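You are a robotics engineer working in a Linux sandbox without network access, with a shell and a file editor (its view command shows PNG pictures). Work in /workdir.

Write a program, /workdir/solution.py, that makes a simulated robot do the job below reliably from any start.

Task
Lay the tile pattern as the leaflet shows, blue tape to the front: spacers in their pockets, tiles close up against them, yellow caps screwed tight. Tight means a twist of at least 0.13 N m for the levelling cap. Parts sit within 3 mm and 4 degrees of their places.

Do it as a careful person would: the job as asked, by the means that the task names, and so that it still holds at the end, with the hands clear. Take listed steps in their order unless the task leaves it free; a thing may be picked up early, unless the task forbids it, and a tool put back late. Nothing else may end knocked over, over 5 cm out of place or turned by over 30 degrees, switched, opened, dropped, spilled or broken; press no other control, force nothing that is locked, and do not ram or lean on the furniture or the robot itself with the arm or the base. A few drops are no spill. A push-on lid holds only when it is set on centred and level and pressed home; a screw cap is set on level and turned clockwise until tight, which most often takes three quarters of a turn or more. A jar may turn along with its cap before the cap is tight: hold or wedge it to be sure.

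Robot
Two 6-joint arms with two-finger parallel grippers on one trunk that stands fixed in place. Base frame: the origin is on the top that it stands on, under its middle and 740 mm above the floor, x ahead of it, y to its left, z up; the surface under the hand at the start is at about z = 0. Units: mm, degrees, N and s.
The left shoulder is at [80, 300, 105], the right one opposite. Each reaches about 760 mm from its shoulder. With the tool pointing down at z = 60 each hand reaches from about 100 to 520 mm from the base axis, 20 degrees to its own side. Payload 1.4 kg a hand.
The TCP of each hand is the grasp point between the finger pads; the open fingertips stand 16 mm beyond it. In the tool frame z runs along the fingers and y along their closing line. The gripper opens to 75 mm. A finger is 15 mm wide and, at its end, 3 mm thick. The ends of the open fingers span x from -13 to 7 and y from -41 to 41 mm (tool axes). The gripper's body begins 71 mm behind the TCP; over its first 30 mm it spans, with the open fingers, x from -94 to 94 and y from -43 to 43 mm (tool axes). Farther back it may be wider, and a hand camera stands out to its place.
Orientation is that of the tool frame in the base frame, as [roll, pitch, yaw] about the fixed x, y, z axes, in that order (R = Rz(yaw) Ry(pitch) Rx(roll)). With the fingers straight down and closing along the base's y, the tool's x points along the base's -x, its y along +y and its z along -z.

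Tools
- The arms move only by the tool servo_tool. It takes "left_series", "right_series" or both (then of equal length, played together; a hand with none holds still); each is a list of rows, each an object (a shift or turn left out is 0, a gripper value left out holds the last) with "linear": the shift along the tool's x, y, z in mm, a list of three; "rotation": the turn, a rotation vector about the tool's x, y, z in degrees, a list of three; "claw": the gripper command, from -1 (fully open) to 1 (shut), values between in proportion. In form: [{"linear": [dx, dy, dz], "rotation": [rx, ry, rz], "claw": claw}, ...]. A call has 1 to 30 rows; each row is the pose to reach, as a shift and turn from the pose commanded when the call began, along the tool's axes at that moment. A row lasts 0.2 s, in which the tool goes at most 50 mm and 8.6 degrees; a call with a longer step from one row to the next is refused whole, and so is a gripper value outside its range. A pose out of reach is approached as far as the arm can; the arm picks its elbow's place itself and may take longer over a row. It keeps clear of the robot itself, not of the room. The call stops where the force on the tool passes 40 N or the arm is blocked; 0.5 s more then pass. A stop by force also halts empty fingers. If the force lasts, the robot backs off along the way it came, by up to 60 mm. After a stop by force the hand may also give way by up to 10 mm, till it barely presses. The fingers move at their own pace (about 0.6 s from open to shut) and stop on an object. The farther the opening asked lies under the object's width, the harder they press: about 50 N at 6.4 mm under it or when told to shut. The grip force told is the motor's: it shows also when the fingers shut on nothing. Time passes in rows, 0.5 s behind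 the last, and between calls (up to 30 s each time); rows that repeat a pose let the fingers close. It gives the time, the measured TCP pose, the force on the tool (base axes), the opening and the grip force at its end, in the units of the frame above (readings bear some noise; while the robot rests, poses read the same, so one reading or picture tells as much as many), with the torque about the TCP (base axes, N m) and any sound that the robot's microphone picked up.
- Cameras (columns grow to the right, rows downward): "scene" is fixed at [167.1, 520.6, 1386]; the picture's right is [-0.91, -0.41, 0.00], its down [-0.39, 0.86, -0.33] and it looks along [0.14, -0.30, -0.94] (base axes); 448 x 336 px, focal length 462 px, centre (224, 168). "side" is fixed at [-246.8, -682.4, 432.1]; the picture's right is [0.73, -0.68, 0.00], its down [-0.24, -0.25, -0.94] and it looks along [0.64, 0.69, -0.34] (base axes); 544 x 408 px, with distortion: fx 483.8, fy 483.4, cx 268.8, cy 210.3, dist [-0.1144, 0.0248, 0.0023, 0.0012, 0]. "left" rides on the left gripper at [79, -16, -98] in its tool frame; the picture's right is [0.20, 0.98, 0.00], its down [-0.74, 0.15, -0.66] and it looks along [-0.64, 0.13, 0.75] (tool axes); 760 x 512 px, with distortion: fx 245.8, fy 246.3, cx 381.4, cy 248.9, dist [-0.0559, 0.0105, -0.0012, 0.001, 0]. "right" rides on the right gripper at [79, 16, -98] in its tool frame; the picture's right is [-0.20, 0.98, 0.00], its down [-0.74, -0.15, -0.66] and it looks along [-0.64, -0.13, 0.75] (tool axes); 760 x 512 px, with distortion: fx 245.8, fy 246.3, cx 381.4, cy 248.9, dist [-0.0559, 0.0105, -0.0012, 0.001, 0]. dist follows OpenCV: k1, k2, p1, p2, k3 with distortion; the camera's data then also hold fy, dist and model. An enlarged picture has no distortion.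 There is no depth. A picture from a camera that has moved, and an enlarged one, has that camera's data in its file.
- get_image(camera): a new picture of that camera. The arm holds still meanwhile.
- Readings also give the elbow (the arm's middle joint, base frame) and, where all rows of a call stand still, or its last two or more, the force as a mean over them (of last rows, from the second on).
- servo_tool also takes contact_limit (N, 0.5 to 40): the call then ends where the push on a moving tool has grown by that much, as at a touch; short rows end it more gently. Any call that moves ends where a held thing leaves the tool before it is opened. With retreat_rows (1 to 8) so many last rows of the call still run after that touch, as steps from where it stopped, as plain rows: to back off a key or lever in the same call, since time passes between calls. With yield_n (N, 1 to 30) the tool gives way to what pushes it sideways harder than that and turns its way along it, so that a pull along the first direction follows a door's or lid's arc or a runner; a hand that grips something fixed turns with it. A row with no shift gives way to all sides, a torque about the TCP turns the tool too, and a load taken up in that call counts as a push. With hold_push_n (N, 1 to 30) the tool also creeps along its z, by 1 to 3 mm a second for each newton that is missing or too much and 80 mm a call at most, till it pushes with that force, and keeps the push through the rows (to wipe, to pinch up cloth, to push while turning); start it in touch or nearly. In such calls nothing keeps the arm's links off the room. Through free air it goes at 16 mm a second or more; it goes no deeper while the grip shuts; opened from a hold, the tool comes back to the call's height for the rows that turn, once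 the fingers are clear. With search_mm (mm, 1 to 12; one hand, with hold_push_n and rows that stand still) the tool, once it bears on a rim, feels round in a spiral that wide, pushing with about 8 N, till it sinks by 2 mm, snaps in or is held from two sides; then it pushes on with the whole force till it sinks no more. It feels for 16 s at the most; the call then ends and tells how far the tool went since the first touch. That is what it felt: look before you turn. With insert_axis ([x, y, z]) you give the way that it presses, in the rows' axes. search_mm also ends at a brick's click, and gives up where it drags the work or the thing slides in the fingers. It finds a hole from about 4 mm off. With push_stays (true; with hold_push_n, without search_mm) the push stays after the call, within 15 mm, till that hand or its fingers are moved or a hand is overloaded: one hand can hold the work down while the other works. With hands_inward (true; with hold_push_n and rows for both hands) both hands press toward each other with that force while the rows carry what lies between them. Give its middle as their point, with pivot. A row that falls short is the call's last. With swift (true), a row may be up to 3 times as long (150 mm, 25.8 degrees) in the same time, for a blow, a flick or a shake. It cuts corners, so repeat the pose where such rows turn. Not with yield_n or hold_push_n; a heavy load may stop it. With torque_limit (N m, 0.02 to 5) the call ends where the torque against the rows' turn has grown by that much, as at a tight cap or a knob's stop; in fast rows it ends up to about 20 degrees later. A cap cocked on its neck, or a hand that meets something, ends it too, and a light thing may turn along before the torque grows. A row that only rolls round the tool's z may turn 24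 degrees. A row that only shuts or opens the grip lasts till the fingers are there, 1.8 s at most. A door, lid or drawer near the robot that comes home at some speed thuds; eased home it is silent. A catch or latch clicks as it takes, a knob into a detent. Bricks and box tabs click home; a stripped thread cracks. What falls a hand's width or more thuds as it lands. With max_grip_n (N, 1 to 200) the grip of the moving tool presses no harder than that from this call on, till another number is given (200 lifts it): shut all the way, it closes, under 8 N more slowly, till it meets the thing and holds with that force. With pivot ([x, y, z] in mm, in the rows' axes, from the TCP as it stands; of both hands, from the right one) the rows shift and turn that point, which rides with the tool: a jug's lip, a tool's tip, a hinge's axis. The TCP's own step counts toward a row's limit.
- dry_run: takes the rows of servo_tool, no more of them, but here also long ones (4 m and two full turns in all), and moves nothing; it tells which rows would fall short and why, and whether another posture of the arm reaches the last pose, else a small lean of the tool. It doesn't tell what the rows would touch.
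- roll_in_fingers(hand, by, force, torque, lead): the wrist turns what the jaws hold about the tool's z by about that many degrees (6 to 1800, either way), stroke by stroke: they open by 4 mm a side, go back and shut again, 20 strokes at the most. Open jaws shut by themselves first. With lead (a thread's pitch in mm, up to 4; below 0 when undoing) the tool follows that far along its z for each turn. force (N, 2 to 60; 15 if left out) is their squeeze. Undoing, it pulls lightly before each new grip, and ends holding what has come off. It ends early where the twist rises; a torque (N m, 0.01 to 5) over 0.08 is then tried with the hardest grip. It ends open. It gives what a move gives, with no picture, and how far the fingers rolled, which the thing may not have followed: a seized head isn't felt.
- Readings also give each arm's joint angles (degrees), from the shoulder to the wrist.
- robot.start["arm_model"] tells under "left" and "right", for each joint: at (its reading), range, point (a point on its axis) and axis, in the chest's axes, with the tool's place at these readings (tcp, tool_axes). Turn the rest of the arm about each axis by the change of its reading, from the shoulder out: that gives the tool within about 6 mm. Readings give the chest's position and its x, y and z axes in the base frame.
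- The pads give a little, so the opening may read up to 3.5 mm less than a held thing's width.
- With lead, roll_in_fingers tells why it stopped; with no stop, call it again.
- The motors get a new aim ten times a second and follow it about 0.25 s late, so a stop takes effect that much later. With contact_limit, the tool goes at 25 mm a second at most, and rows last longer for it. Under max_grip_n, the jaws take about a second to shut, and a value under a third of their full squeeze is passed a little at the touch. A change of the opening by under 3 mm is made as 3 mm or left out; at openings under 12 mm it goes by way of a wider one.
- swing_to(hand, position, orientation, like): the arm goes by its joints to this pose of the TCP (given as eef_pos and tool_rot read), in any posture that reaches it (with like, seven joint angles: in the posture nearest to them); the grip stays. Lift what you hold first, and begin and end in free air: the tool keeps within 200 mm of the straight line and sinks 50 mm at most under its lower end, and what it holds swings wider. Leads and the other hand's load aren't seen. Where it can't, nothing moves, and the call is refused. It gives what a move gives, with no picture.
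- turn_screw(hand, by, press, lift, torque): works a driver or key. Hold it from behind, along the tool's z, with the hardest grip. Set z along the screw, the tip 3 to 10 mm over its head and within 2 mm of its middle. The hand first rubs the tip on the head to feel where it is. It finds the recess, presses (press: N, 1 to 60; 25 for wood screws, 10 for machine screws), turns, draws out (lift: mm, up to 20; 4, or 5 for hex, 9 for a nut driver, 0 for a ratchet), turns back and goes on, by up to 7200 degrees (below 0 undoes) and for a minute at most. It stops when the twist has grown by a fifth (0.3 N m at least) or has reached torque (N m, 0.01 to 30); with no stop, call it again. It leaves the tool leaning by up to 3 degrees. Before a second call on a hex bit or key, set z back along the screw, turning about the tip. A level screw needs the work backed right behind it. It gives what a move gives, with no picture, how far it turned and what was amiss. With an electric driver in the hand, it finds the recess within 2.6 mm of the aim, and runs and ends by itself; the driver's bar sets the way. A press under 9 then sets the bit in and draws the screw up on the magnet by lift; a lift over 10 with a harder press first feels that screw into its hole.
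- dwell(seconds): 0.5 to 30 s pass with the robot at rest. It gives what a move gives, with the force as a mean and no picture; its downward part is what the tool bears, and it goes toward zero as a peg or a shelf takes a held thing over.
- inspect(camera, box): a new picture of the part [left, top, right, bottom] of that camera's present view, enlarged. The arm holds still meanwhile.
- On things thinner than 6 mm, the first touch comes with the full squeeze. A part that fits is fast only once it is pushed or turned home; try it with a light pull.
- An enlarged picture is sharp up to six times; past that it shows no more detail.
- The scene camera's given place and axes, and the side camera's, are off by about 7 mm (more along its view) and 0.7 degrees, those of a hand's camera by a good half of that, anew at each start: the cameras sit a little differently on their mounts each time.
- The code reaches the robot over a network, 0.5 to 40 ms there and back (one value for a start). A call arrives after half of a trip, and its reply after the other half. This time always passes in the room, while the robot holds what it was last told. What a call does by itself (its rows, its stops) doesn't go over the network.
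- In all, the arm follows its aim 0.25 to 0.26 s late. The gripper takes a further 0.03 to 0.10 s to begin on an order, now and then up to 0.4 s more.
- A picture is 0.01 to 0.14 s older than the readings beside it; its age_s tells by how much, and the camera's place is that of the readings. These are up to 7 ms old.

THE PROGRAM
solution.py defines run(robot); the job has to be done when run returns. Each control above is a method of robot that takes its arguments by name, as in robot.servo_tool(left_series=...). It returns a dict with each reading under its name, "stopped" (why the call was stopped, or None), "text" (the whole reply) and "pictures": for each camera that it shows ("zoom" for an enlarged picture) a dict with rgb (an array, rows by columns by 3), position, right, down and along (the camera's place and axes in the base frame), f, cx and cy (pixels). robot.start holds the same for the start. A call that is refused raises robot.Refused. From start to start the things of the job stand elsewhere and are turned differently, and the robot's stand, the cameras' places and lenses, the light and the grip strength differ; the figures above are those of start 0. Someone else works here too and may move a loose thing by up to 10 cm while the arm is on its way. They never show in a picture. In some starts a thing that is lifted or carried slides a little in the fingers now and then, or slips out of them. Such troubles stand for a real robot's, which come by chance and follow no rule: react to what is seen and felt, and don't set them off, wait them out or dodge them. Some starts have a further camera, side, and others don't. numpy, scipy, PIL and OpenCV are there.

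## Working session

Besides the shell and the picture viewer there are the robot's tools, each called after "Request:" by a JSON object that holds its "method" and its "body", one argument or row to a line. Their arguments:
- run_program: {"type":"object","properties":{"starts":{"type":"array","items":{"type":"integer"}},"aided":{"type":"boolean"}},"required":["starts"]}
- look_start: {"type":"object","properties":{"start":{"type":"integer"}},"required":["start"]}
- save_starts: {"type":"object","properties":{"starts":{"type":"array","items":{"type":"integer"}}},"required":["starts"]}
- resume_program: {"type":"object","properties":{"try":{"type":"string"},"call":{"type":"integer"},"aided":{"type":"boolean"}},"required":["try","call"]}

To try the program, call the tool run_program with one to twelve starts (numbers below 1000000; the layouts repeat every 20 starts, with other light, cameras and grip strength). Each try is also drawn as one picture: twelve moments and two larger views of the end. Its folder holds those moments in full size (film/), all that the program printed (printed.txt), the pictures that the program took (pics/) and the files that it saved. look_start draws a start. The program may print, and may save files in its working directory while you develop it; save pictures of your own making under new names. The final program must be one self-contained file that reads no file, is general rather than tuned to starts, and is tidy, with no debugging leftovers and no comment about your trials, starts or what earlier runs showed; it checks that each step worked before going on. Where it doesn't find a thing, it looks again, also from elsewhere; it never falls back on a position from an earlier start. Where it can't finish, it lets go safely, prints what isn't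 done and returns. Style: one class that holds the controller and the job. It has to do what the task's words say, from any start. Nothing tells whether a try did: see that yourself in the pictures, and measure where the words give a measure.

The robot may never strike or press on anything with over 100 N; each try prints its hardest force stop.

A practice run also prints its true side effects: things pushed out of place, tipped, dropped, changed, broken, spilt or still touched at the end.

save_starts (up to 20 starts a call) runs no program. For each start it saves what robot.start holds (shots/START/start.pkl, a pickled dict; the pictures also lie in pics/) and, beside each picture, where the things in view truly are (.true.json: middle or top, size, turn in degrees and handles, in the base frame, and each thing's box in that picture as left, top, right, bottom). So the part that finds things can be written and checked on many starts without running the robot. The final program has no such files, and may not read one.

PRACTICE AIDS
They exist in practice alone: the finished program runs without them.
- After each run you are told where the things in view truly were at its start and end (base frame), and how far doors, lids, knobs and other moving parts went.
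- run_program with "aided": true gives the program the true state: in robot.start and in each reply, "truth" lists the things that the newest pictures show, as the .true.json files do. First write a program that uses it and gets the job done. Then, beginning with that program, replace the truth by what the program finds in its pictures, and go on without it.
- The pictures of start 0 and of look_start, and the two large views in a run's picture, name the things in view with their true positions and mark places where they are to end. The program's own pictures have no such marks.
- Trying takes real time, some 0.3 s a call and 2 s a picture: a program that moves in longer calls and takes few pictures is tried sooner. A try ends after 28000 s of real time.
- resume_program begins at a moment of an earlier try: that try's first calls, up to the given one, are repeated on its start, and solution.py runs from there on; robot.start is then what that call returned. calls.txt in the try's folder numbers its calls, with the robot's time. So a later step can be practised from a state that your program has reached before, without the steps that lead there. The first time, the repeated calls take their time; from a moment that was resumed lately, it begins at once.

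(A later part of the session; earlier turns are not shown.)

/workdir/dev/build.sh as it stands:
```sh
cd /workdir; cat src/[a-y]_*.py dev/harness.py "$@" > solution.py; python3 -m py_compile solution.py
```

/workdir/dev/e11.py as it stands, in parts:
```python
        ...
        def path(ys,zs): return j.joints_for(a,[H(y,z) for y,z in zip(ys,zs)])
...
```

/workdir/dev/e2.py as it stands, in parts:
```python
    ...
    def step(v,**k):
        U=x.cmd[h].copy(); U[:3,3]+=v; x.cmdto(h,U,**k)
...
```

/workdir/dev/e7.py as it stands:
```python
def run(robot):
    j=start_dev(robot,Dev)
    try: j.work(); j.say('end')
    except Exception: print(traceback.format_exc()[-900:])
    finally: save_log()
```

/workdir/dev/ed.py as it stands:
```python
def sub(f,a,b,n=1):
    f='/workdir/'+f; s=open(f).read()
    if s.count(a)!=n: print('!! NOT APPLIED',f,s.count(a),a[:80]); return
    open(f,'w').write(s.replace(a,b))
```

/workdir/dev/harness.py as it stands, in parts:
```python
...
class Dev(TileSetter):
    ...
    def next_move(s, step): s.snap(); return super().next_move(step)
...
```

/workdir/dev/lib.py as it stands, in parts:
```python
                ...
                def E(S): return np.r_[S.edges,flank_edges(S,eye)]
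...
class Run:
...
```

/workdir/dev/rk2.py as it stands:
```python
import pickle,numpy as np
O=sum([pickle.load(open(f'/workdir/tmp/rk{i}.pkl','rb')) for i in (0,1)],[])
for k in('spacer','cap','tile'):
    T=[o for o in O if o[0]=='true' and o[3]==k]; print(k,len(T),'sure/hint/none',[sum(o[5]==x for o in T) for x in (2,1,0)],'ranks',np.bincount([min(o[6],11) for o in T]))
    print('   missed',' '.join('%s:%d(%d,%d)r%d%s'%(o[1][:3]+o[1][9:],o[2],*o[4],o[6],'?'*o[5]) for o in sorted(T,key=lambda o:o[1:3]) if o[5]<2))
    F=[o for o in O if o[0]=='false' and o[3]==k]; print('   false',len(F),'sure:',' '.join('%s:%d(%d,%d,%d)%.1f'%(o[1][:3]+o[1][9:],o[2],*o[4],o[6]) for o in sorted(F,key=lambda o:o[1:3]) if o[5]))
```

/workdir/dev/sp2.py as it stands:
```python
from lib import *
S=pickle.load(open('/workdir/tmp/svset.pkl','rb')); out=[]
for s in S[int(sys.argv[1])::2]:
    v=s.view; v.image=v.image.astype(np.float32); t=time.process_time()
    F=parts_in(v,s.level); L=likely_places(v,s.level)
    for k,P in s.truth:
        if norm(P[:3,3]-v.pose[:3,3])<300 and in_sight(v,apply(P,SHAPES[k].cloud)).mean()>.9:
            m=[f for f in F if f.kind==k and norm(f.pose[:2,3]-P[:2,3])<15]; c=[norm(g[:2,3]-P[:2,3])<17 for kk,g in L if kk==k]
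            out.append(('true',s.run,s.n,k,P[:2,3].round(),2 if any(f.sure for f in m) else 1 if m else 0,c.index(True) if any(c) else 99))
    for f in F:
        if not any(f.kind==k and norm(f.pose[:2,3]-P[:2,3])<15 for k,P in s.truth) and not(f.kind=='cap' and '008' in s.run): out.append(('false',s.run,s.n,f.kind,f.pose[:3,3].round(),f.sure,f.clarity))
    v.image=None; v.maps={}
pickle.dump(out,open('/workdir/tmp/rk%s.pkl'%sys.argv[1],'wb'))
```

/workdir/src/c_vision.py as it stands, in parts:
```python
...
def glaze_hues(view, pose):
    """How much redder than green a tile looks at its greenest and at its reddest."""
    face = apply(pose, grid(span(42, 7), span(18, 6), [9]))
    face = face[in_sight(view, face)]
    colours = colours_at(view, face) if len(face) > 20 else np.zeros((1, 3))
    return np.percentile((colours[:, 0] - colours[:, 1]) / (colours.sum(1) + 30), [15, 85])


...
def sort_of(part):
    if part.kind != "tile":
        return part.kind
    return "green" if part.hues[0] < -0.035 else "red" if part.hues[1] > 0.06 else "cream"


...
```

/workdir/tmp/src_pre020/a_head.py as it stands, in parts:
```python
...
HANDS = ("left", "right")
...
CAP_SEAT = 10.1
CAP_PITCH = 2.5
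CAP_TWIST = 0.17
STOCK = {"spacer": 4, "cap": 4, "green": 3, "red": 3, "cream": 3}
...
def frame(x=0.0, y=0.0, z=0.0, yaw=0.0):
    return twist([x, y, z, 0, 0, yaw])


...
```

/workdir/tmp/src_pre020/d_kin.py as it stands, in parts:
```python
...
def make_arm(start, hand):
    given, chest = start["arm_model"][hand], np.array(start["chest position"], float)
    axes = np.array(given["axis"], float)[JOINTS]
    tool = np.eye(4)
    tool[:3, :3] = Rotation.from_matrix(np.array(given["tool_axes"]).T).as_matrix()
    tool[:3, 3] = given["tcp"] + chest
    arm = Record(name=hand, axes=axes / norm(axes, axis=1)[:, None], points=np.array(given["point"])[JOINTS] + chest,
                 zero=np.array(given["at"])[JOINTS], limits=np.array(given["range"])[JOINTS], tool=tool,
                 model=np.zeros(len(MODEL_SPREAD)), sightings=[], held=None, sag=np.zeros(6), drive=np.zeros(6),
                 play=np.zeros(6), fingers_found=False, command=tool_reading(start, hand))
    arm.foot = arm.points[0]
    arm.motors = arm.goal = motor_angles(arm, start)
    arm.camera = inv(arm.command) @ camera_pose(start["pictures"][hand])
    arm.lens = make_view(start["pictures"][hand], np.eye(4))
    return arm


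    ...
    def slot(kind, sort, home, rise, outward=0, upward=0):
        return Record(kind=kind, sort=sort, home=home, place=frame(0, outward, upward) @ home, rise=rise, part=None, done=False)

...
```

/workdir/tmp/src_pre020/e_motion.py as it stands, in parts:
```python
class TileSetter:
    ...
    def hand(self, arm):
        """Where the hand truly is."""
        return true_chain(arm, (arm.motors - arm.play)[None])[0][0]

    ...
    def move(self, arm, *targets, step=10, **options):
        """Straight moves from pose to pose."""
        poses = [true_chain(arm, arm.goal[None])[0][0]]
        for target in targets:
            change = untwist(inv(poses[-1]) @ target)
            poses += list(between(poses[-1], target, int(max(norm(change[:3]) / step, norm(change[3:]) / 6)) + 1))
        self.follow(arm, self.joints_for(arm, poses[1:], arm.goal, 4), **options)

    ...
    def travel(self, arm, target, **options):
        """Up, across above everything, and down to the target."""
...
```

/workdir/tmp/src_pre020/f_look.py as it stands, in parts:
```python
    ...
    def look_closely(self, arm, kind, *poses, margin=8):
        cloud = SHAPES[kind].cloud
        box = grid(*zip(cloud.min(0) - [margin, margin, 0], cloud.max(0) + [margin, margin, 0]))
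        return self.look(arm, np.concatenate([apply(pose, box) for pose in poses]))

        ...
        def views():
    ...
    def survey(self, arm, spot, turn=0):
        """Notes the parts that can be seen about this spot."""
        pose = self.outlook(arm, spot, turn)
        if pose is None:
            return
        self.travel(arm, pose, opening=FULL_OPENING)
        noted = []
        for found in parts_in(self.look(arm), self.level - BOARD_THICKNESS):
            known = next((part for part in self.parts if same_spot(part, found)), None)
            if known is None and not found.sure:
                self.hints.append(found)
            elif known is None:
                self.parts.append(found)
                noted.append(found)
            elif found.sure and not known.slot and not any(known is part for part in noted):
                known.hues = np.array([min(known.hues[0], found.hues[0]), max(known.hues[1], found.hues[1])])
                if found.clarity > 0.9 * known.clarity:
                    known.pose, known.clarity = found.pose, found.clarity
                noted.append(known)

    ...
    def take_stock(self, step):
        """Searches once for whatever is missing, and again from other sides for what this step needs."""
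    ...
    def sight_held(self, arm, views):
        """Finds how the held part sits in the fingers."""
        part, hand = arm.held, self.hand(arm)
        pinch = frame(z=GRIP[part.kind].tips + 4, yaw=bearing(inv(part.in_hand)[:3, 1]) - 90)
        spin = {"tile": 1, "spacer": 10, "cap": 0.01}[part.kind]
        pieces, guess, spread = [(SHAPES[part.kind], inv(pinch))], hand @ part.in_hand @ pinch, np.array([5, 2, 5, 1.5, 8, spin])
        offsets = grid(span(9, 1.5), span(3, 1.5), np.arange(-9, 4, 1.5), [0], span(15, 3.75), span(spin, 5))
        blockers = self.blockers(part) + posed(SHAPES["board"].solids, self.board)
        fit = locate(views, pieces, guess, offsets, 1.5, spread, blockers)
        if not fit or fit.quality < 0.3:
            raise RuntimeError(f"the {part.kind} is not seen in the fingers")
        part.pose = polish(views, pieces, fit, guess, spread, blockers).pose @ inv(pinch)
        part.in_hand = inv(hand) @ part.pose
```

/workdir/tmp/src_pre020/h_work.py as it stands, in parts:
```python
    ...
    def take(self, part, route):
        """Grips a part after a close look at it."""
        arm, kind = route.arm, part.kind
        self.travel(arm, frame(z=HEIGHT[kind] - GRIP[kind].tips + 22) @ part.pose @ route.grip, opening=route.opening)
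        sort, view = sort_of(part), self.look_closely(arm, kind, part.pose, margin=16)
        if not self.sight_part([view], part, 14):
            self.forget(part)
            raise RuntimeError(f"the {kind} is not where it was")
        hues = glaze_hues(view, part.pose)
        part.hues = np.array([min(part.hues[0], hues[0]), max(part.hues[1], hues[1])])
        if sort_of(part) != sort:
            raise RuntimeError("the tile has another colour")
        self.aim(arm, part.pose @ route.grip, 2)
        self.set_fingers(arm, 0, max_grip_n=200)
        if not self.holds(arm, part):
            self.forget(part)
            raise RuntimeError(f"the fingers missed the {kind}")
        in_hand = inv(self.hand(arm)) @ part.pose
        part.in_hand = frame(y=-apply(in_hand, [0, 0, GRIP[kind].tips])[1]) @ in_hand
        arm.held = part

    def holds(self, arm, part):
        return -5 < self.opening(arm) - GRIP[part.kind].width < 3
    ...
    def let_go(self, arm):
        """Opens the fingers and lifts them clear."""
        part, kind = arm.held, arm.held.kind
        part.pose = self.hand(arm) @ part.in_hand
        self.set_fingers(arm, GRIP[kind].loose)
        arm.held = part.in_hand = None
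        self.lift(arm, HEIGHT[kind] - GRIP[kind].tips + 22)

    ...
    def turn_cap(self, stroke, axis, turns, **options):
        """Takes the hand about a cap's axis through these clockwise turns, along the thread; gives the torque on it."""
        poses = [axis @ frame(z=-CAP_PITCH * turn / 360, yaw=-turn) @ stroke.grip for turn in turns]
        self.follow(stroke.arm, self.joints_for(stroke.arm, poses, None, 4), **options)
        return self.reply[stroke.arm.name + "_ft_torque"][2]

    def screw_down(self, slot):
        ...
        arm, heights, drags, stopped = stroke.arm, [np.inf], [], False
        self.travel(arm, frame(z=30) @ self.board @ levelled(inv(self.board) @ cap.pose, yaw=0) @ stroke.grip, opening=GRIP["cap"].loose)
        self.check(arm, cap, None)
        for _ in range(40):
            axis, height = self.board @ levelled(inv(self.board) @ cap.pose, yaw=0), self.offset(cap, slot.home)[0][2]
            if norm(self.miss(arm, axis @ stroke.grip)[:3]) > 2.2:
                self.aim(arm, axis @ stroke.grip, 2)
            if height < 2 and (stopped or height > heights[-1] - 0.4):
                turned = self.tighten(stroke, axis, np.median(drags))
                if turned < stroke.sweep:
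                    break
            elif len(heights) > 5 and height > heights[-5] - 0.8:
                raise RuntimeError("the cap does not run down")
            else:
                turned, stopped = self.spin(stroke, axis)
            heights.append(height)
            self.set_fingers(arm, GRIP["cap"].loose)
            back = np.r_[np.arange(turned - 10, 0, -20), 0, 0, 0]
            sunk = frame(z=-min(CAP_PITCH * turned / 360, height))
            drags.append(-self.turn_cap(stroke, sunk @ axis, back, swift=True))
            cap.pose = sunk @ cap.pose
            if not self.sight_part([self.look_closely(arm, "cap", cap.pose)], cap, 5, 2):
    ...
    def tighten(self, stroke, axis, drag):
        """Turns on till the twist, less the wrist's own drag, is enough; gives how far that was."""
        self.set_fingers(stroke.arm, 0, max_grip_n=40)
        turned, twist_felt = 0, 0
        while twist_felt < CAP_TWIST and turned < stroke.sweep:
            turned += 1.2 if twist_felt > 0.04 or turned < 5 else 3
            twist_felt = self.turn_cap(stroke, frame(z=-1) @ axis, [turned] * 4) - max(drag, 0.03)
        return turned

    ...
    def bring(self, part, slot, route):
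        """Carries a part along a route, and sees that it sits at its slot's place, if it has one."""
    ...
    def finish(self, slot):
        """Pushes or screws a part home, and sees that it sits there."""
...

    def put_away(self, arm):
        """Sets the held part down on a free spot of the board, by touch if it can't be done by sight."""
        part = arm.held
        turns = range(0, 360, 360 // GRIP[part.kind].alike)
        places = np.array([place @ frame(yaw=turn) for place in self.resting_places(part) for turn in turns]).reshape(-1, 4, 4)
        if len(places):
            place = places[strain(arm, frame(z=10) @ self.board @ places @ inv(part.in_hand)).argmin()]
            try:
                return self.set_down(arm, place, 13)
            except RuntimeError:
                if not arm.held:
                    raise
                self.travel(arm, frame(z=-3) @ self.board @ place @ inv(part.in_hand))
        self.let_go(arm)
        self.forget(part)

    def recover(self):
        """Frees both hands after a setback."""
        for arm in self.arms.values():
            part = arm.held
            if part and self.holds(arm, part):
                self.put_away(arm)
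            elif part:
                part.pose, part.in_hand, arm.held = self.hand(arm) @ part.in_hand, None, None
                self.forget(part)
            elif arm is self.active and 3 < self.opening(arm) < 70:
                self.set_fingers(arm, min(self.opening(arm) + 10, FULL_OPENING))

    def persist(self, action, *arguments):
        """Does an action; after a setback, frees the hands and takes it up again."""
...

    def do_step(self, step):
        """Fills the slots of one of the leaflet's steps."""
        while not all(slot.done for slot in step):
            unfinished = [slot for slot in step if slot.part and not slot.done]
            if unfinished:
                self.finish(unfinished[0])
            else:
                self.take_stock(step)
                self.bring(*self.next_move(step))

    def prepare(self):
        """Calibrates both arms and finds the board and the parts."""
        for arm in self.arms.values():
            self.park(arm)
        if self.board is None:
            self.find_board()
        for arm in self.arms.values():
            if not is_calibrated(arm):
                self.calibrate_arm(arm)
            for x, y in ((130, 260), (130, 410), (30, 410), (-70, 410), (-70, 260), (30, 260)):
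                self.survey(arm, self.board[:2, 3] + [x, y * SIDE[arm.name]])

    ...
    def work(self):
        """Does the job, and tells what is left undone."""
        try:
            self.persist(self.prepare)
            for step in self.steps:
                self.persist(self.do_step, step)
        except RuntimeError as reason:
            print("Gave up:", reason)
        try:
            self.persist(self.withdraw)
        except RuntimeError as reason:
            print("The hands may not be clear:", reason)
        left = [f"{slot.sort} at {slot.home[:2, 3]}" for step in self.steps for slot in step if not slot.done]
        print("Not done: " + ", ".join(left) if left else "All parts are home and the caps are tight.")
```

```bash
cd /workdir; cat > tmp/q.py <<'E'
import sys; sys.path.insert(0,'dev')
from lib import *
D=[];E=[]
for s in (100,101,103,109,111):
    r=Run(f'019_start{s}'); C=[e for e in r.log if e['kind']=='call']
    for a,b in zip(C,C[1:]):
        for h in HANDS:
            if h+'_series' not in b['k'] and h+'_series' not in a['k']: E.append(b['r'][h+'_ft_torque'][2]-a['r'][h+'_ft_torque'][2])
            rows=b['k'].get(h+'_series')
            if rows and len(rows)==1 and rows[0].get('claw',0)>.9 and norm(rows[0]['linear'])<1e-6: D.append(b['r'][h+'_ft_torque'][2]-a['r'][h+'_ft_torque'][2])
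print(len(D),np.std(D),len(E),np.std(E))
r=Run('019_start101'); C=[e for e in r.log if e['kind']=='call']
print([ (round(c['r']['left_ft_torque'][2],2),round(c['r']['right_ft_torque'][2],2)) for c in C[-60:]])
print(C[-12]['r']['text'])
E
python3 tmp/q.py
```

```text
276 0.03280736581040559 2408 0.028805064413272973
[(0.0, 0.05), (0.04, -0.05), (0.0, -0.02), (0.03, -0.02), (0.0, -0.02), (0.03, 0.0), (0.0, 0.05), (0.0, 0.03), (-0.01, -0.01), (0.0, 0.02), (0.04, -0.03), (-0.02, 0.04), (-0.02, 0.01), (-0.02, 0.02), (0.01, -0.01), (-0.01, 0.0), (-0.01, 0.07), (-0.02, 0.0), (-0.01, -0.04), (0.03, 0.02), (-0.01, 0.08), (0.04, 0.03), (0.02, 0.02), (-0.02, -0.04), (0.02, 0.0), (-0.01, 0.07), (0.02, 0.01), (0.0, 0.02), (0.02, 0.03), (0.02, 0.05), (0.0, 0.0), (0.0, 0.0), (0.02, 0.01), (0.01, 0.04), (0.01, -0.06), (-0.01, -0.01), (0.04, -0.02), (-0.02, -0.01), (-0.01, -0.02), (0.0, -0.04), (0.0, -0.04), (-0.01, 0.02), (0.01, 0.01), (0.01, 0.04), (-0.01, 0.12), (0.02, 0.1), (0.01, 0.15), (-0.02, 0.14), (0.01, 0.11), (0.04, 0.07), (0.03, 0.05), (-0.02, 0.11), (-0.02, 0.18), (-0.01, 0.19), (-0.02, 0.22), (-0.03, 0.04), (0.01, 0.08), (-0.01, 0.0), (0.0, 0.02), (0.06, 0.0)]
t: 1224.9
left_eef_pos: [288.6, 410.1, 147.9]
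left_tool_rot: [178.5, 0.4, -154.9]
left_ft_force: [0.3, -0.2, 1.0]
left_mean force: [-0.16, -0.01, 0.2]
left_ft_torque: [0.0, 0.0, 0.01]
left_gripper_width: 56.2
left_grip_force: 0.0
left_joint angles: [-24.8, 5.4, 0.0, 93.7, 80.6, 91.5, 0.4]
left_elbow: [101.0, 318.9, 367.9]
right_eef_pos: [320.0, 6.9, 65.9]
right_tool_rot: [179.8, 6.3, -56.4]
right_ft_force: [-1.4, -0.9, 0.1]
right_mean force: [-0.78, -0.7, 0.06]
right_ft_torque: [0.03, 0.0, 0.11]
right_gripper_width: 23.2
right_grip_force: 30.7
right_joint angles: [53.1, 31.3, 0.0, 77.2, 69.6, 84.0, -70.4]
right_elbow: [154.0, -174.1, 330.9]
right joints allow a turn about the tool's z of: [190.0, -40.0]
chest position: [-0.2, 0.0, 105.1]
chest axes: [[1.0, 0.0, 0.0], [0.0, 1.0, 0.0], [0.0, 0.0, 1.0]]
```

```bash
cd /workdir; cat runs/019_start100/printed.txt; cat > tmp/q.py <<'E'
import sys; sys.path.insert(0,'dev')
from lib import *
r=Run(sys.argv[1]); C=[e for e in r.log if e['kind']=='call']
for i,c in enumerate(C):
    if c['r']['stopped'] and 'torque' not in c['r']['stopped']:
        for d in C[i-1:i+1]:
            h='left' if 'left_series' in d['k'] else 'right'; print(d['n'],h,len(d['k'][h+'_series']),d['r']['t'],d['r'][h+'_eef_pos'],d['r'][h+'_gripper_width'],d['r']['stopped'])
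        print(c['r']['text'][:200].replace('\n',' | '))
E
python3 tmp/q.py 019_start100; grep -E "sight q|SETB|bring" runs/019_start100/notes.txt | cut -c1-100 | sed -n 10,60p
```

```text
[64 133s] SETBACK the spacer is not where it was
   STOP 335 stopped in row 5 (right hand): the held thing left the tool; the commanded pose is now the measured one
[335 620s] SETBACK stopped in row 5 (right hand): the held thing left the tool; the commanded pose is now the
   STOP 368 stopped in row 7 (right hand): the held thing left the tool; the commanded pose is now the measured one
[368 680s] SETBACK stopped in row 7 (right hand): the held thing left the tool; the commanded pose is now the
[377 700s] SETBACK a pose is out of reach
All parts are home and the caps are tight.
[723 1389s] end
334 right 1 618.1 [371.6, -218.8, 34.0] 49.1 None
335 right 30 619.6 [372.0, -220.2, 101.2] 0.0 stopped in row 5 (right hand): the held thing left the tool; the commanded pose is now the measured one
t: 619.6 | left_eef_pos: [295.4, 399.9, 147.7] | left_tool_rot: [-177.2, 0.3, -153.0] | left_ft_force: [-0.8, -0.6, 1.0] | left_ft_torque: [0.0, -0.02, 0.01] | left_gripper_width: 0.0 | left_grip_force: 35.2 | left
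367 right 1 677.8 [265.8, -216.4, 36.3] 49.1 None
368 right 30 679.8 [268.2, -210.4, 104.9] 0.0 stopped in row 7 (right hand): the held thing left the tool; the commanded pose is now the measured one
t: 679.8 | left_eef_pos: [295.6, 400.1, 147.6] | left_tool_rot: [-177.3, 0.4, -153.0] | left_ft_force: [0.6, 1.2, 0.3] | left_ft_torque: [-0.02, -0.01, 0.0] | left_gripper_width: 0.0 | left_grip_force: 36.3 | left_
[122 243s]   sight q 0.53 0.71 inhand 0.3 0.8 -0.3 0.2 0.2 -0.0 | board 2.7 1.2 -0.6 0.2 -0.1 -0.2 |
[132 255s] bring green 468.1 306.3 left cost 2 lean 0 to -104.0 0.0 0.0 
[141 279s]   sight q 0.74 0.80 inhand 0.1 -0.0 -0.1 0.3 0.1 0.0 | board -0.8 0.9 1.2 0.1 -0.2 -0.1 |
[149 289s] bring red 361.2 435.3 left cost 12 lean 12 to 104.0 0.0 0.0 
[159 313s]   sight q 0.50 0.78 inhand 1.0 -0.0 0.2 0.2 0.1 0.3 | board 1.9 -0.3 1.1 0.0 -0.4 0.2 | o
[168 326s] bring cream 465.4 435.2 left cost 0 lean 0 to 0.0 0.0 0.0 
[177 348s]   sight q 0.56 0.80 inhand 0.2 -0.0 0.6 0.1 0.2 -0.1 | board -0.3 1.4 -0.4 0.4 -0.1 0.1 |
[187 362s] bring green 258.3 302.1 left cost 10 lean 0 to -104.0 59.0 0.0 
[196 386s]   sight q 0.67 0.79 inhand -0.1 -0.1 -3.3 0.1 -2.9 -0.1 | board -0.1 0.9 -0.7 0.5 -0.1 -0
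[217 413s] bring cream 477.3 -205.4 right cost 16 lean 4 to 104.0 59.0 0.0 
[226 438s]   sight q 0.63 0.73 inhand -0.2 -0.1 -3.9 0.4 0.9 0.1 | board 1.6 1.7 -1.3 -0.1 -0.3 0.2 
[254 476s] bring red 362.4 305.1 left cost 16 lean 4 to 0.0 59.0 0.0 
[263 500s]   sight q 0.57 0.81 inhand 0.5 -0.0 -2.0 0.2 -0.7 -0.1 | board -0.6 0.3 2.3 0.2 -0.1 0.1 
[299 550s] bring red 255.8 431.2 left cost 10 lean 0 to -104.0 -59.0 0.0 
[308 574s]   sight q 0.66 0.81 inhand -0.2 0.0 0.4 0.3 0.2 -0.0 | board -1.7 1.9 -0.8 -0.1 0.1 0.2 |
[329 603s] bring cream 373.2 -207.0 right cost 12 lean 0 to 104.0 -59.0 0.0 
[335 620s] SETBACK stopped in row 5 (right hand): the held thing left the tool; the commanded pose i
[337 625s] bring cream 374.9 -207.2 right cost 14 lean 0 to 104.0 -59.0 0.0 
[344 639s]   sight q 0.61 0.74 inhand 0.5 0.1 0.2 -0.3 0.1 0.2 | board -0.2 0.6 0.7 -0.3 -0.3 0.3 | 
[362 663s] bring green 267.7 -210.3 right cost 14 lean 4 to 0.0 -59.0 0.0 
[368 680s] SETBACK stopped in row 7 (right hand): the held thing left the tool; the commanded pose i
[370 685s] bring green 267.8 -210.1 right cost 18 lean 4 to 0.0 -59.0 0.0 
[377 700s]   sight q 0.54 0.53 inhand 2.3 -0.1 5.8 -0.9 -10.0 -0.0 | board -0.3 0.7 0.8 0.4 0.5 -0.1
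[377 700s] SETBACK a pose is out of reach
[382 714s] bring green 310.5 46.2 left cost 50 lean 0 to 0.0 -59.0 0.0 
[389 725s]   sight q 0.58 0.79 inhand 0.5 0.1 0.4 0.0 -0.2 -0.2 | board 0.0 -1.2 0.2 -0.1 -0.3 -0.1 
[403 746s] bring cap 405.0 -359.0 right cost 2 lean 0 to 52.0 -27.0 19.1 
[411 768s]   sight q 0.53 0.77 inhand 0.1 0.3 -0.2 0.2 0.2 -0.0 | board -1.8 0.5 -0.8 0.1 0.1 0.6 | 
[483 912s] bring cap 256.7 -366.4 right cost 6 lean 0 to 52.0 27.0 19.1 
[490 930s]   sight q 0.51 0.68 inhand -0.0 0.1 -0.4 0.1 0.4 0.0 | board -1.7 -1.1 -0.4 0.5 -0.0 0.3 
[563 1067s] bring cap 495.6 -360.9 right cost 18 lean 16 to -52.0 -27.0 19.1 
[573 1092s]   sight q 0.55 0.89 inhand -0.1 1.5 1.1 0.1 -0.2 -0.0 | board -0.8 -0.0 -0.8 -0.1 0.5 0.
[642 1223s] bring cap 334.6 -382.2 right cost 34 lean 20 to -52.0 27.0 19.1 
[650 1242s]   sight q 0.52 0.90 inhand -0.0 0.8 -0.4 0.3 0.2 -0.0 | board 0.7 -0.7 -0.4 -0.2 -0.2 -0
```

```bash
cd /workdir; cat > tmp/e.py <<'E'
import sys,re; sys.path.insert(0,'dev')
from ed import sub
W='src/h_work.py'
sub('src/c_vision.py','''"green" if part.hues[0] < -0.035 else "red" if part.hues[1] > 0.06 else "cream"
''','''"green" if part.hues[0] < -0.07 else "red" if part.hues[1] > 0.11 else "cream"


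def add_hues(part, hues):
    """Glare only ever hides a glaze's colour, so the strongest hues of all looks count."""
    part.hues = np.array([min(part.hues[0], hues[0]), max(part.hues[1], hues[1])])
''')
sub('src/f_look.py','''known.hues = np.array([min(known.hues[0], found.hues[0]), max(known.hues[1], found.hues[1])])''','add_hues(known, found.hues)')
sub('src/f_look.py','''        part.in_hand = inv(hand) @ part.pose
''','''        part.in_hand = inv(hand) @ part.pose
        self.confirm_colour(views[0], part)

    def confirm_colour(self, view, part):
        sort = sort_of(part)
        add_hues(part, glaze_hues(view, part.pose))
        if sort_of(part) != sort:
            raise RuntimeError("the tile has another colour")
''')
sub(W,'''        sort, view = sort_of(part), self.look_closely(arm, kind, part.pose, margin=16)
''','''        view = self.look_closely(arm, kind, part.pose, margin=16)
''')
sub(W,'''        hues = glaze_hues(view, part.pose)
        part.hues = np.array([min(part.hues[0], hues[0]), max(part.hues[1], hues[1])])
        if sort_of(part) != sort:
            raise RuntimeError("the tile has another colour")
''','''        self.confirm_colour(view, part)
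''')
sub(W,'''        arm.held = part

''','''        arm.held, arm.taken_at = part, Record(hand=self.hand(arm), in_hand=part.in_hand)

''')
s=open(W).read()
a=s.index('    def put_away'); b=s.index('    def recover')
s=s[:a]+'''    def put_back(self, arm):
        """Sets the held part down where it was taken."""
        self.travel(arm, frame(z=14) @ arm.taken_at.hand)
        self.move(arm, arm.taken_at.hand, arm.taken_at.hand, step=5)
        arm.held.in_hand = arm.taken_at.in_hand
        self.let_go(arm)

'''+s[b:]
s=s.replace('self.put_away(arm)','self.put_back(arm)')
a=s.index('    def do_step'); b=s.index('    def prepare')
s=s[:a]+'''    def advance(self, step):
        """Does the next thing that one of the leaflet's steps needs."""
        unfinished = [slot for slot in step if slot.part and not slot.done]
        if unfinished:
            self.finish(unfinished[0])
        else:
            self.take_stock(step)
            self.bring(*self.next_move(step))

    def do_step(self, step):
        for _ in range(6 * len(step)):
            self.persist(self.advance, step)
            if all(slot.done for slot in step):
                return
        raise RuntimeError(f"the {step[0].kind}s don't get to their places")

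'''+s[b:]
s=s.replace('self.persist(self.do_step, step)','self.do_step(step)')
open(W,'w').write(s)
sub(W,'''            twist_felt = self.turn_cap(stroke, frame(z=-1) @ axis, [turned] * 4) - max(drag, 0.03)
''','''            twist_felt = self.turn_cap(stroke, frame(z=-1) @ axis, [turned] * 4) - drag
            if twist_felt > CAP_TWIST - 0.02:
                twist_felt = np.mean([self.turn_cap(stroke, frame(z=-1) @ axis, [turned]) for _ in range(4)]) - drag
''')
sub(W,'np.median(drags))','max(np.median(drags), 0.03))')
sub('src/a_head.py','CAP_TWIST = 0.17','CAP_TWIST = 0.165')
sub(W,'''                raise RuntimeError("the cap does not run down")
''','''                if height > CAP_SEAT - 1.5:
                    cap.slot = slot.part = None
                raise RuntimeError("the cap does not run down")
''')
sub('src/d_kin.py','held=None, sag','held=None, taken_at=None, sag')
E
python3 tmp/e.py; sed -i 's/def put_away/def put_back/' dev/*.py; cat >> dev/harness.py <<'E'
E
python3 dev/mock.py 019_start101 62 'for s in j.steps: j.do_step(s)
print([s.done for t in j.steps for s in t])' bring 2>&1 | tail -30; python3 - <<'E'
import pickle
print(sorted(pickle.load(open('/workdir/runs/019_start101/log.pkl','rb'))['snaps']))
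E
```

```text
Traceback (most recent call last):
  File "/workdir/dev/mock.py", line 44, in <module>
    m=Mock(); j=start_dev(m,Dev,base64.b64encode(D['snaps'][n]),n); m.bind(j)
                                                 ~~~~~~~~~~^^^
KeyError: 62
[64, 77, 90, 105, 121, 136, 154, 171, 185, 198, 214, 238, 251, 257, 271, 286, 304, 318, 326, 342, 353, 369, 426, 443, 500, 518, 574, 588]
```

```bash
cd /workdir; python3 dev/mock.py 019_start101 64 'for s in j.steps[:4]: j.do_step(s)
p,sl,r=j.next_move(j.steps[4]); j.take(p,r); j.travel(r.arm,frame(z=60)@j.board@r.place@r.grip); b=r.arm.taken_at.hand@p.in_hand; j.recover(); print(p.pose[:3,3]-b[:3,3],r.arm.held)
j.do_step(j.steps[4])
print([s.done for t in j.steps for s in t])' tighten 2>&1 | tail -30
```

```text
[ 0.01  0.02 -0.01] None
[True, True, True, True, True, True, True, True, True, True, True, True, True, True, True, True, True]
[398 453s]   tighten at -52.0 -27.0 0.0 drag 0.03 turned 1 0.25 0.25 0.25 0.25 0.25 0.25
[456 534s]   tighten at -52.0 26.9 0.0 drag 0.03 turned 1 0.25 0.25 0.25 0.25 0.25 0.25
[514 614s]   tighten at 52.0 -27.0 0.0 drag 0.03 turned 1 0.25 0.25 0.25 0.25 0.25 0.25
[572 695s]   tighten at 52.0 27.0 0.0 drag 0.03 turned 1 0.25 0.25 0.25 0.25 0.25 0.25

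end t 697 calls 576 cpu 15
```

```bash
cd /workdir; cat > tmp/q.py <<'E'
import sys; sys.path.insert(0,'dev')
from lib import *
for d in sorted(glob.glob('runs/'+sys.argv[1])):
    r=Run(d); F=[e for e in r.fits if e['by']=='sight_board']; G={}
    for e in F: G.setdefault(e['tags'][0][0],[]).append(e)
    print(d,len(G),'wide',sum(len(g)>1 for g in G.values()))
    for n,g in G.items():
        if g[0]['fit']['quality']<.42: print('  ',n,' | '.join('q%.2f %s'%(e['fit']['quality'],e['fit']['offset'].round(1).tolist()) for e in g))
E
python3 tmp/q.py '019_*'
```

```text
runs/019_start100 57 wide 2
runs/019_start101 56 wide 4
runs/019_start103 63 wide 6
runs/019_start109 57 wide 1
runs/019_start111 50 wide 7
```

```bash
cd /workdir; sh dev/build.sh dev/e7.py; rm -rf tmp/src_020; cp -r src tmp/src_020
```

```text
(no output)
```

Request:
{"method": "run_program", "body": {
  "starts": [202,204,206,208,212,216]
}}

```text
start 202: the program ran to its end; ended at 784 s after 408 calls; force stops 0; side effects: none; picture: runs/020_start202/film.png
truly, at the start (base frame, mm): backer board middle [370.0, 40.0, 23.0], turned -90.0 degrees; glazed tile middle [370.0, 425.0, 23.0], turned -90.0 degrees; glazed tile middle [265.0, 295.0, 23.0], turned -90.0 degrees; glazed tile middle [370.0, -215.0, 23.0], turned -90.0 degrees; glazed tile middle [475.0, 295.0, 23.0], turned -90.0 degrees; glazed tile middle [475.0, -215.0, 23.0], turned -90.0 degrees; glazed tile middle [265.0, 425.0, 23.0], turned -90.0 degrees; glazed tile middle [265.0, -215.0, 23.0], turned -90.0 degrees; glazed tile middle [370.0, 295.0, 23.0], turned -90.0 degrees; glazed tile middle [475.0, 425.0, 23.0], turned -90.0 degrees; levelling spacer middle [250.0, -310.0, 32.0], turned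 -90.0 degrees; levelling spacer middle [330.0, -310.0, 32.0], turned -90.0 degrees; levelling spacer middle [393.0, -293.0, 32.0], turned -109.0 degrees; levelling spacer middle [490.0, -310.0, 32.0], turned -90.0 degrees; levelling cap middle [250.0, -372.0, 24.0], turned -90.0 degrees; levelling cap middle [330.0, -372.0, 24.0], turned -90.0 degrees
truly, at the end (base frame, mm): backer board middle [370.0, 40.0, 23.0], turned -90.0 degrees; glazed tile middle [424.0, 40.0, 29.0], turned 90.0 degrees; glazed tile middle [424.0, 144.0, 29.0], turned 90.0 degrees; glazed tile middle [317.0, -64.0, 29.0], turned 90.0 degrees; glazed tile middle [369.0, 144.0, 29.0], turned 90.0 degrees; glazed tile middle [424.0, -63.0, 29.0], turned 90.0 degrees; glazed tile middle [371.0, -63.0, 29.0], turned 90.0 degrees; glazed tile middle [315.0, 40.0, 29.0], turned 90.0 degrees; glazed tile middle [370.0, 295.0, 23.0], turned -90.0 degrees; glazed tile middle [369.0, 41.0, 29.0], turned 90.0 degrees; levelling spacer middle [343.0, -12.0, 41.0], turned -178.0 degrees; levelling spacer middle [397.0, -12.0, 41.0], turned 0.0 degrees; levelling spacer middle [397.0, 92.0, 41.0], turned -92.0 degrees; levelling spacer middle [342.0, 93.0, 41.0], turned -90.0 degrees; levelling cap middle [250.0, -372.0, 24.0], turned -90.0 degrees; levelling cap middle [330.0, -372.0, 24.0], turned -90.0 degrees
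[103 210s] SETBACK the spacer is not where it was
[155 298s] SETBACK the board is not where it was
[391 748s] SETBACK no tile can be brought to its place
[394 758s] SETBACK no tile can be brought to its place
[396 761s] SETBACK no tile can be brought to its place
[398 765s] SETBACK no tile can be brought to its place
[400 768s] SETBACK no tile can be brought to its place
[402 772s] SETBACK no tile can be brought to its place
[404 775s] SETBACK no tile can be brought to its place
[406 778s] SETBACK no tile can be brought to its place
Gave up: no tile can be brought to its place
Not done: red at [-104.  -54.], cap at [-52. -27.], cap at [-52.  27.], cap at [ 52. -27.], cap at [52. 27.]
[408 784s] end

start 204: the program ran to its end; ended at 1285 s after 681 calls; force stops 0; side effects: none; picture: runs/020_start204/film.png
truly, at the start (base frame, mm): backer board middle [320.0, 90.0, 23.0], turned -90.0 degrees; glazed tile middle [320.0, 475.0, 23.0], turned -90.0 degrees; glazed tile middle [215.0, 345.0, 23.0], turned -90.0 degrees; glazed tile middle [320.0, -165.0, 23.0], turned -90.0 degrees; glazed tile middle [425.0, 345.0, 23.0], turned -90.0 degrees; glazed tile middle [425.0, -165.0, 23.0], turned -90.0 degrees; glazed tile middle [215.0, 475.0, 23.0], turned -90.0 degrees; glazed tile middle [215.0, -165.0, 23.0], turned -90.0 degrees; glazed tile middle [320.0, 345.0, 23.0], turned -90.0 degrees; glazed tile middle [425.0, 475.0, 23.0], turned -90.0 degrees; levelling spacer middle [216.0, -261.0, 32.0], turned 22.0 degrees; levelling spacer middle [280.0, -260.0, 32.0], turned -90.0 degrees; levelling spacer middle [360.0, -260.0, 32.0], turned -90.0 degrees; levelling spacer middle [456.0, -260.0, 32.0], turned 170.0 degrees; levelling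 cap middle [200.0, -322.0, 24.0], turned -90.0 degrees; levelling cap middle [280.0, -322.0, 24.0], turned -90.0 degrees
truly, at the end (base frame, mm): backer board middle [320.0, 90.0, 23.0], turned -90.0 degrees; glazed tile middle [320.0, -14.0, 29.0], turned 91.0 degrees; glazed tile middle [375.0, 194.0, 29.0], turned 91.0 degrees; glazed tile middle [265.0, -14.0, 29.0], turned -90.0 degrees; glazed tile middle [320.0, 194.0, 29.0], turned 90.0 degrees; glazed tile middle [375.0, -14.0, 29.0], turned 90.0 degrees; glazed tile middle [375.0, 89.0, 29.0], turned 91.0 degrees; glazed tile middle [266.0, 90.0, 29.0], turned -90.0 degrees; glazed tile middle [267.0, 194.0, 29.0], turned 90.0 degrees; glazed tile middle [320.0, 89.0, 29.0], turned 91.0 degrees; levelling spacer middle [293.0, 38.0, 41.0], turned -91.0 degrees; levelling spacer middle [347.0, 38.0, 41.0], turned 180.0 degrees; levelling spacer middle [347.0, 142.0, 41.0], turned -92.0 degrees; levelling spacer middle [293.0, 142.0, 41.0], turned 89.0 degrees; levelling cap middle [347.0, 38.0, 46.0], turned -97.0 degrees; levelling cap middle [347.0, 142.0, 46.0], turned -113.0 degrees
[306 580s] SETBACK a pose is out of reach
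All parts are home and the caps are tight.
[681 1284s] end

start 206: the program ran to its end; ended at 1579 s after 803 calls; force stops 0; side effects: none; picture: runs/020_start206/film.png
truly, at the start (base frame, mm): backer board middle [370.0, 40.0, 23.0], turned -90.0 degrees; glazed tile middle [370.0, 425.0, 23.0], turned -90.0 degrees; glazed tile middle [265.0, 295.0, 23.0], turned -90.0 degrees; glazed tile middle [370.0, -215.0, 23.0], turned -90.0 degrees; glazed tile middle [475.0, 295.0, 23.0], turned -90.0 degrees; glazed tile middle [475.0, -215.0, 23.0], turned -90.0 degrees; glazed tile middle [265.0, 425.0, 23.0], turned -90.0 degrees; glazed tile middle [265.0, -215.0, 23.0], turned -90.0 degrees; glazed tile middle [370.0, 295.0, 23.0], turned -90.0 degrees; glazed tile middle [475.0, 425.0, 23.0], turned -90.0 degrees; levelling spacer middle [250.0, -310.0, 32.0], turned -90.0 degrees; levelling spacer middle [331.0, -296.0, 32.0], turned 140.0 degrees; levelling spacer middle [398.0, -297.0, 32.0], turned -126.0 degrees; levelling spacer middle [490.0, -310.0, 32.0], turned -90.0 degrees; levelling cap middle [250.0, -372.0, 24.0], turned -90.0 degrees; levelling cap middle [330.0, -372.0, 24.0], turned -90.0 degrees
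truly, at the end (base frame, mm): backer board middle [370.0, 40.0, 23.0], turned -90.0 degrees; glazed tile middle [425.0, 40.0, 29.0], turned 91.0 degrees; glazed tile middle [425.0, 144.0, 29.0], turned 90.0 degrees; glazed tile middle [316.0, -64.0, 29.0], turned 91.0 degrees; glazed tile middle [370.0, 144.0, 29.0], turned 90.0 degrees; glazed tile middle [425.0, -65.0, 29.0], turned 90.0 degrees; glazed tile middle [371.0, -64.0, 29.0], turned 91.0 degrees; glazed tile middle [316.0, 40.0, 29.0], turned 90.0 degrees; glazed tile middle [316.0, 145.0, 29.0], turned 90.0 degrees; glazed tile middle [370.0, 40.0, 29.0], turned 91.0 degrees; levelling spacer middle [397.0, -12.0, 41.0], turned 178.0 degrees; levelling spacer middle [343.0, -12.0, 41.0], turned 88.0 degrees; levelling spacer middle [397.0, 92.0, 41.0], turned 178.0 degrees; levelling spacer middle [343.0, 92.0, 41.0], turned 178.0 degrees; levelling cap middle [397.0, -12.0, 46.0], turned -177.0 degrees; levelling cap middle [343.0, -12.0, 46.0], turned -168.0 degrees
All parts are home and the caps are tight.
[803 1579s] end

start 208: the program ran to its end; ended at 1348 s after 710 calls; force stops 0; side effects: none; picture: runs/020_start208/film.png
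truly, at the start (base frame, mm): backer board middle [320.0, 90.0, 23.0], turned -90.0 degrees; glazed tile middle [320.0, 475.0, 23.0], turned -90.0 degrees; glazed tile middle [215.0, 345.0, 23.0], turned -90.0 degrees; glazed tile middle [320.0, -165.0, 23.0], turned -90.0 degrees; glazed tile middle [425.0, 345.0, 23.0], turned -90.0 degrees; glazed tile middle [425.0, -165.0, 23.0], turned -90.0 degrees; glazed tile middle [215.0, 475.0, 23.0], turned -90.0 degrees; glazed tile middle [215.0, -165.0, 23.0], turned -90.0 degrees; glazed tile middle [320.0, 345.0, 23.0], turned -90.0 degrees; glazed tile middle [425.0, 475.0, 23.0], turned -90.0 degrees; levelling spacer middle [200.0, -260.0, 32.0], turned -90.0 degrees; levelling spacer middle [280.0, -260.0, 32.0], turned -90.0 degrees; levelling spacer middle [360.0, -260.0, 32.0], turned -90.0 degrees; levelling spacer middle [440.0, -260.0, 32.0], turned -90.0 degrees; levelling cap middle [200.0, -322.0, 24.0], turned -90.0 degrees; levelling cap middle [261.0, -313.0, 24.0], turned 31.0 degrees
truly, at the end (base frame, mm): backer board middle [320.0, 90.0, 23.0], turned -90.0 degrees; glazed tile middle [320.0, -15.0, 29.0], turned 90.0 degrees; glazed tile middle [375.0, 194.0, 29.0], turned 90.0 degrees; glazed tile middle [266.0, -14.0, 29.0], turned -90.0 degrees; glazed tile middle [321.0, 194.0, 29.0], turned 90.0 degrees; glazed tile middle [374.0, -15.0, 29.0], turned 90.0 degrees; glazed tile middle [375.0, 90.0, 29.0], turned 90.0 degrees; glazed tile middle [265.0, 90.0, 29.0], turned -90.0 degrees; glazed tile middle [267.0, 194.0, 29.0], turned 90.0 degrees; glazed tile middle [320.0, 89.0, 29.0], turned 90.0 degrees; levelling spacer middle [347.0, 38.0, 41.0], turned -91.0 degrees; levelling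 spacer middle [347.0, 142.0, 41.0], turned -91.0 degrees; levelling spacer middle [293.0, 38.0, 41.0], turned 178.0 degrees; levelling spacer middle [293.0, 142.0, 41.0], turned -92.0 degrees; levelling cap middle [347.0, 38.0, 46.0], turned -97.0 degrees; levelling cap middle [293.0, 38.0, 46.0], turned -52.0 degrees
All parts are home and the caps are tight.
[710 1348s] end

start 212: the program ran to its end; ended at 1362 s after 717 calls; force stops 0; side effects: none; picture: runs/020_start212/film.png
truly, at the start (base frame, mm): backer board middle [298.0, 108.0, 23.0], turned -3.0 degrees; glazed tile middle [320.0, 475.0, 23.0], turned -90.0 degrees; glazed tile middle [215.0, 345.0, 23.0], turned -90.0 degrees; glazed tile middle [320.0, -165.0, 23.0], turned -90.0 degrees; glazed tile middle [425.0, 345.0, 23.0], turned -90.0 degrees; glazed tile middle [425.0, -165.0, 23.0], turned -90.0 degrees; glazed tile middle [215.0, 475.0, 23.0], turned -90.0 degrees; glazed tile middle [215.0, -165.0, 23.0], turned -90.0 degrees; glazed tile middle [320.0, 345.0, 23.0], turned -90.0 degrees; glazed tile middle [425.0, 475.0, 23.0], turned -90.0 degrees; levelling spacer middle [198.0, -275.0, 32.0], turned -84.0 degrees; levelling spacer middle [280.0, -260.0, 32.0], turned -90.0 degrees; levelling spacer middle [360.0, -260.0, 32.0], turned -90.0 degrees; levelling spacer middle [440.0, -260.0, 32.0], turned -90.0 degrees; levelling cap middle [200.0, -322.0, 24.0], turned -90.0 degrees; levelling cap middle [280.0, -322.0, 24.0], turned -90.0 degrees
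truly, at the end (base frame, mm): backer board middle [298.0, 108.0, 23.0], turned -3.0 degrees; glazed tile middle [402.0, 101.0, 29.0], turned 177.0 degrees; glazed tile middle [295.0, 53.0, 29.0], turned 178.0 degrees; glazed tile middle [398.0, 47.0, 29.0], turned 176.0 degrees; glazed tile middle [197.0, 167.0, 29.0], turned 178.0 degrees; glazed tile middle [298.0, 108.0, 29.0], turned 177.0 degrees; glazed tile middle [301.0, 162.0, 29.0], turned 177.0 degrees; glazed tile middle [194.0, 113.0, 29.0], turned -3.0 degrees; glazed tile middle [191.0, 59.0, 29.0], turned 177.0 degrees; glazed tile middle [405.0, 156.0, 29.0], turned 177.0 degrees; levelling spacer middle [244.0, 84.0, 41.0], turned -95.0 degrees; levelling spacer middle [352.0, 132.0, 41.0], turned -93.0 degrees; levelling spacer middle [248.0, 138.0, 41.0], turned -95.0 degrees; levelling spacer middle [348.0, 78.0, 41.0], turned -95.0 degrees; levelling cap middle [352.0, 132.0, 46.0], turned -87.0 degrees; levelling cap middle [348.0, 78.0, 46.0], turned -88.0 degrees
[358 679s] SETBACK the cap is not where it was
All parts are home and the caps are tight.
[717 1362s] end

start 216: the program ran to its end; ended at 1292 s after 708 calls; force stops 0; side effects: none; picture: runs/020_start216/film.png
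truly, at the start (base frame, mm): backer board middle [340.0, 33.0, 23.0], turned 96.0 degrees; glazed tile middle [370.0, 425.0, 23.0], turned -90.0 degrees; glazed tile middle [265.0, 295.0, 23.0], turned -90.0 degrees; glazed tile middle [370.0, -215.0, 23.0], turned -90.0 degrees; glazed tile middle [475.0, 295.0, 23.0], turned -90.0 degrees; glazed tile middle [475.0, -215.0, 23.0], turned -90.0 degrees; glazed tile middle [265.0, 425.0, 23.0], turned -90.0 degrees; glazed tile middle [265.0, -215.0, 23.0], turned -90.0 degrees; glazed tile middle [370.0, 295.0, 23.0], turned -90.0 degrees; glazed tile middle [475.0, 425.0, 23.0], turned -90.0 degrees; levelling spacer middle [250.0, -310.0, 32.0], turned -90.0 degrees; levelling spacer middle [330.0, -310.0, 32.0], turned -90.0 degrees; levelling spacer middle [410.0, -310.0, 32.0], turned -90.0 degrees; levelling spacer middle [510.0, -319.0, 32.0], turned -96.0 degrees; levelling cap middle [250.0, -372.0, 24.0], turned -90.0 degrees; levelling cap middle [330.0, -372.0, 24.0], turned -90.0 degrees
truly, at the end (base frame, mm): backer board middle [340.0, 33.0, 23.0], turned 96.0 degrees; glazed tile middle [329.0, 137.0, 29.0], turned -84.0 degrees; glazed tile middle [394.0, 38.0, 29.0], turned -84.0 degrees; glazed tile middle [274.0, 131.0, 29.0], turned -83.0 degrees; glazed tile middle [297.0, -77.0, 29.0], turned -84.0 degrees; glazed tile middle [340.0, 32.0, 29.0], turned -83.0 degrees; glazed tile middle [407.0, -65.0, 29.0], turned 97.0 degrees; glazed tile middle [351.0, -71.0, 29.0], turned -84.0 degrees; glazed tile middle [286.0, 26.0, 29.0], turned -84.0 degrees; glazed tile middle [383.0, 142.0, 29.0], turned -84.0 degrees; levelling spacer middle [307.0, 81.0, 41.0], turned 6.0 degrees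; levelling spacer middle [361.0, 87.0, 41.0], turned 5.0 degrees; levelling spacer middle [373.0, -16.0, 41.0], turned 5.0 degrees; levelling spacer middle [319.0, -22.0, 41.0], turned 6.0 degrees; levelling cap middle [307.0, 81.0, 46.0], turned 132.0 degrees; levelling cap middle [361.0, 87.0, 46.0], turned 15.0 degrees
   STOP 568 stopped in row 16 (left hand): the held thing left the tool; the commanded pose is now the measured one
[568 1064s] SETBACK stopped in row 16 (left hand): the held thing left the tool; the commanded pose is now the
All parts are home and the caps are tight.
[708 1292s] end
```

```bash
cd /workdir
sed -n '/^\[1[3-6][0-9] /p' runs/020_start202/notes.txt | cut -c1-170; echo ...; grep -E "bring|done|SETB" runs/020_start202/notes.txt | sed -n '12,44p' | cut -c1-120
```

```text
[133 265s]   check q 0.75 0.79 -51.9 -27.2 -3.5 -0.2 0.1 90.0
[133 265s]   done 0.1 -0.2 -0.0 0.0 0.0
[133 265s] bring spacer 411.9 -291.4 right cost 31 lean 20 to -52.0 27.0 -4.0 
[136 273s]   aim x1 0.8 -1.1 1.3 -0.1 0.2 0.1
[137 274s]   took; seen off 0.3 -0.1 -0.7 -0.1 0.0 -0.1 width 6.4
[140 279s]   sight q 0.42 0.74 inhand 0.0 0.8 0.1 0.3 0.3 0.1 | board 4.7 -3.3 -4.7 -1.5 1.1 1.2 | off 5.8 7.2 17.9 -0.4 -1.4 -1.1 | F 2.0 2.0 1.6
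[144 288s]   aim x4 -0.5 -0.2 -2.1 0.2 -0.2 0.1
[150 293s]   sight q 0.52 0.75 inhand -0.0 -0.0 0.0 -0.0 0.1 -0.0 | board -4.6 3.4 4.8 1.4 -1.1 -1.1 | off -5.1 -4.1 4.7 0.4 -0.6 0.8 | F -2.0 -2.4 -1.6
[151 296s]   lower (7, -4, 6.4) calls 7 -1.0 -0.1 0.6 0.3 -0.4 -0.3 F 1.9 2.3 3.7
[155 298s] SETBACK the board is not where it was
[156 304s] bring spacer 415.4 93.7 left cost 2 lean 0 to -52.0 27.0 -4.0 
[160 314s]   aim x1 1.4 1.1 -0.4 0.2 0.2 0.1
[161 315s]   took; seen off -1.0 -0.9 1.5 -0.1 0.3 0.2 width 6.2
[164 318s]   sight q 0.45 0.70 inhand 0.5 0.4 0.8 0.7 -0.6 0.1 | board 0.5 -1.4 1.5 -0.1 -0.2 -0.1 | off -1.3 1.8 12.3 0.7 -0.4 -0.0 | F -0.8 -0.7 0.6
[165 322s]   aim x1 0.5 -0.6 -0.4 0.2 -0.1 -0.1
[166 323s]   lower (7, -4, 6.4) calls 1 0.1 -0.7 0.6 -0.1 -0.3 0.1 F 1.6 -1.9 5.2
...
[170 326s]   done 0.4 -0.2 0.0 0.1 0.0
[170 326s] bring green 491.9 298.6 left cost 0 lean 0 to -104.0 0.0 0.0 
[185 354s]   done 0.6 -1.6 0.0 -0.0 0.0
[185 354s] bring red 281.3 428.0 left cost 20 lean 20 to 104.0 0.0 0.0 
[204 391s]   done -0.5 0.7 0.0 -0.1 0.0
[204 391s] bring cream 490.4 427.0 left cost 8 lean 8 to 0.0 0.0 0.0 
[220 425s]   done -0.4 -0.6 0.0 0.1 0.0
[220 425s] bring green 286.6 294.0 left cost 10 lean 0 to -104.0 59.0 0.0 
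[261 504s]   done 1.0 0.1 0.0 -0.0 0.0
[261 504s] bring cream 493.3 -213.9 right cost 16 lean 0 to 104.0 59.0 0.0 
[301 580s]   done -0.9 0.1 0.0 0.1 0.0
[301 580s] bring red 385.3 425.0 left cost 24 lean 12 to 0.0 59.0 0.0 
[331 639s]   done 0.4 -0.0 0.0 0.1 0.0
[331 639s] bring cream 388.9 -213.4 right cost 12 lean 0 to 104.0 -59.0 0.0 
[369 704s]   done 0.5 0.6 0.0 -0.1 0.0
[369 704s] bring green 284.3 -214.6 right cost 15 lean 4 to 0.0 -59.0 0.0 
[391 748s]   done 0.3 -0.4 0.0 0.2 0.0
[391 748s] SETBACK no tile can be brought to its place
[394 758s] SETBACK no tile can be brought to its place
[396 761s] SETBACK no tile can be brought to its place
[398 765s] SETBACK no tile can be brought to its place
[400 768s] SETBACK no tile can be brought to its place
[402 772s] SETBACK no tile can be brought to its place
[404 775s] SETBACK no tile can be brought to its place
[406 778s] SETBACK no tile can be brought to its place
```

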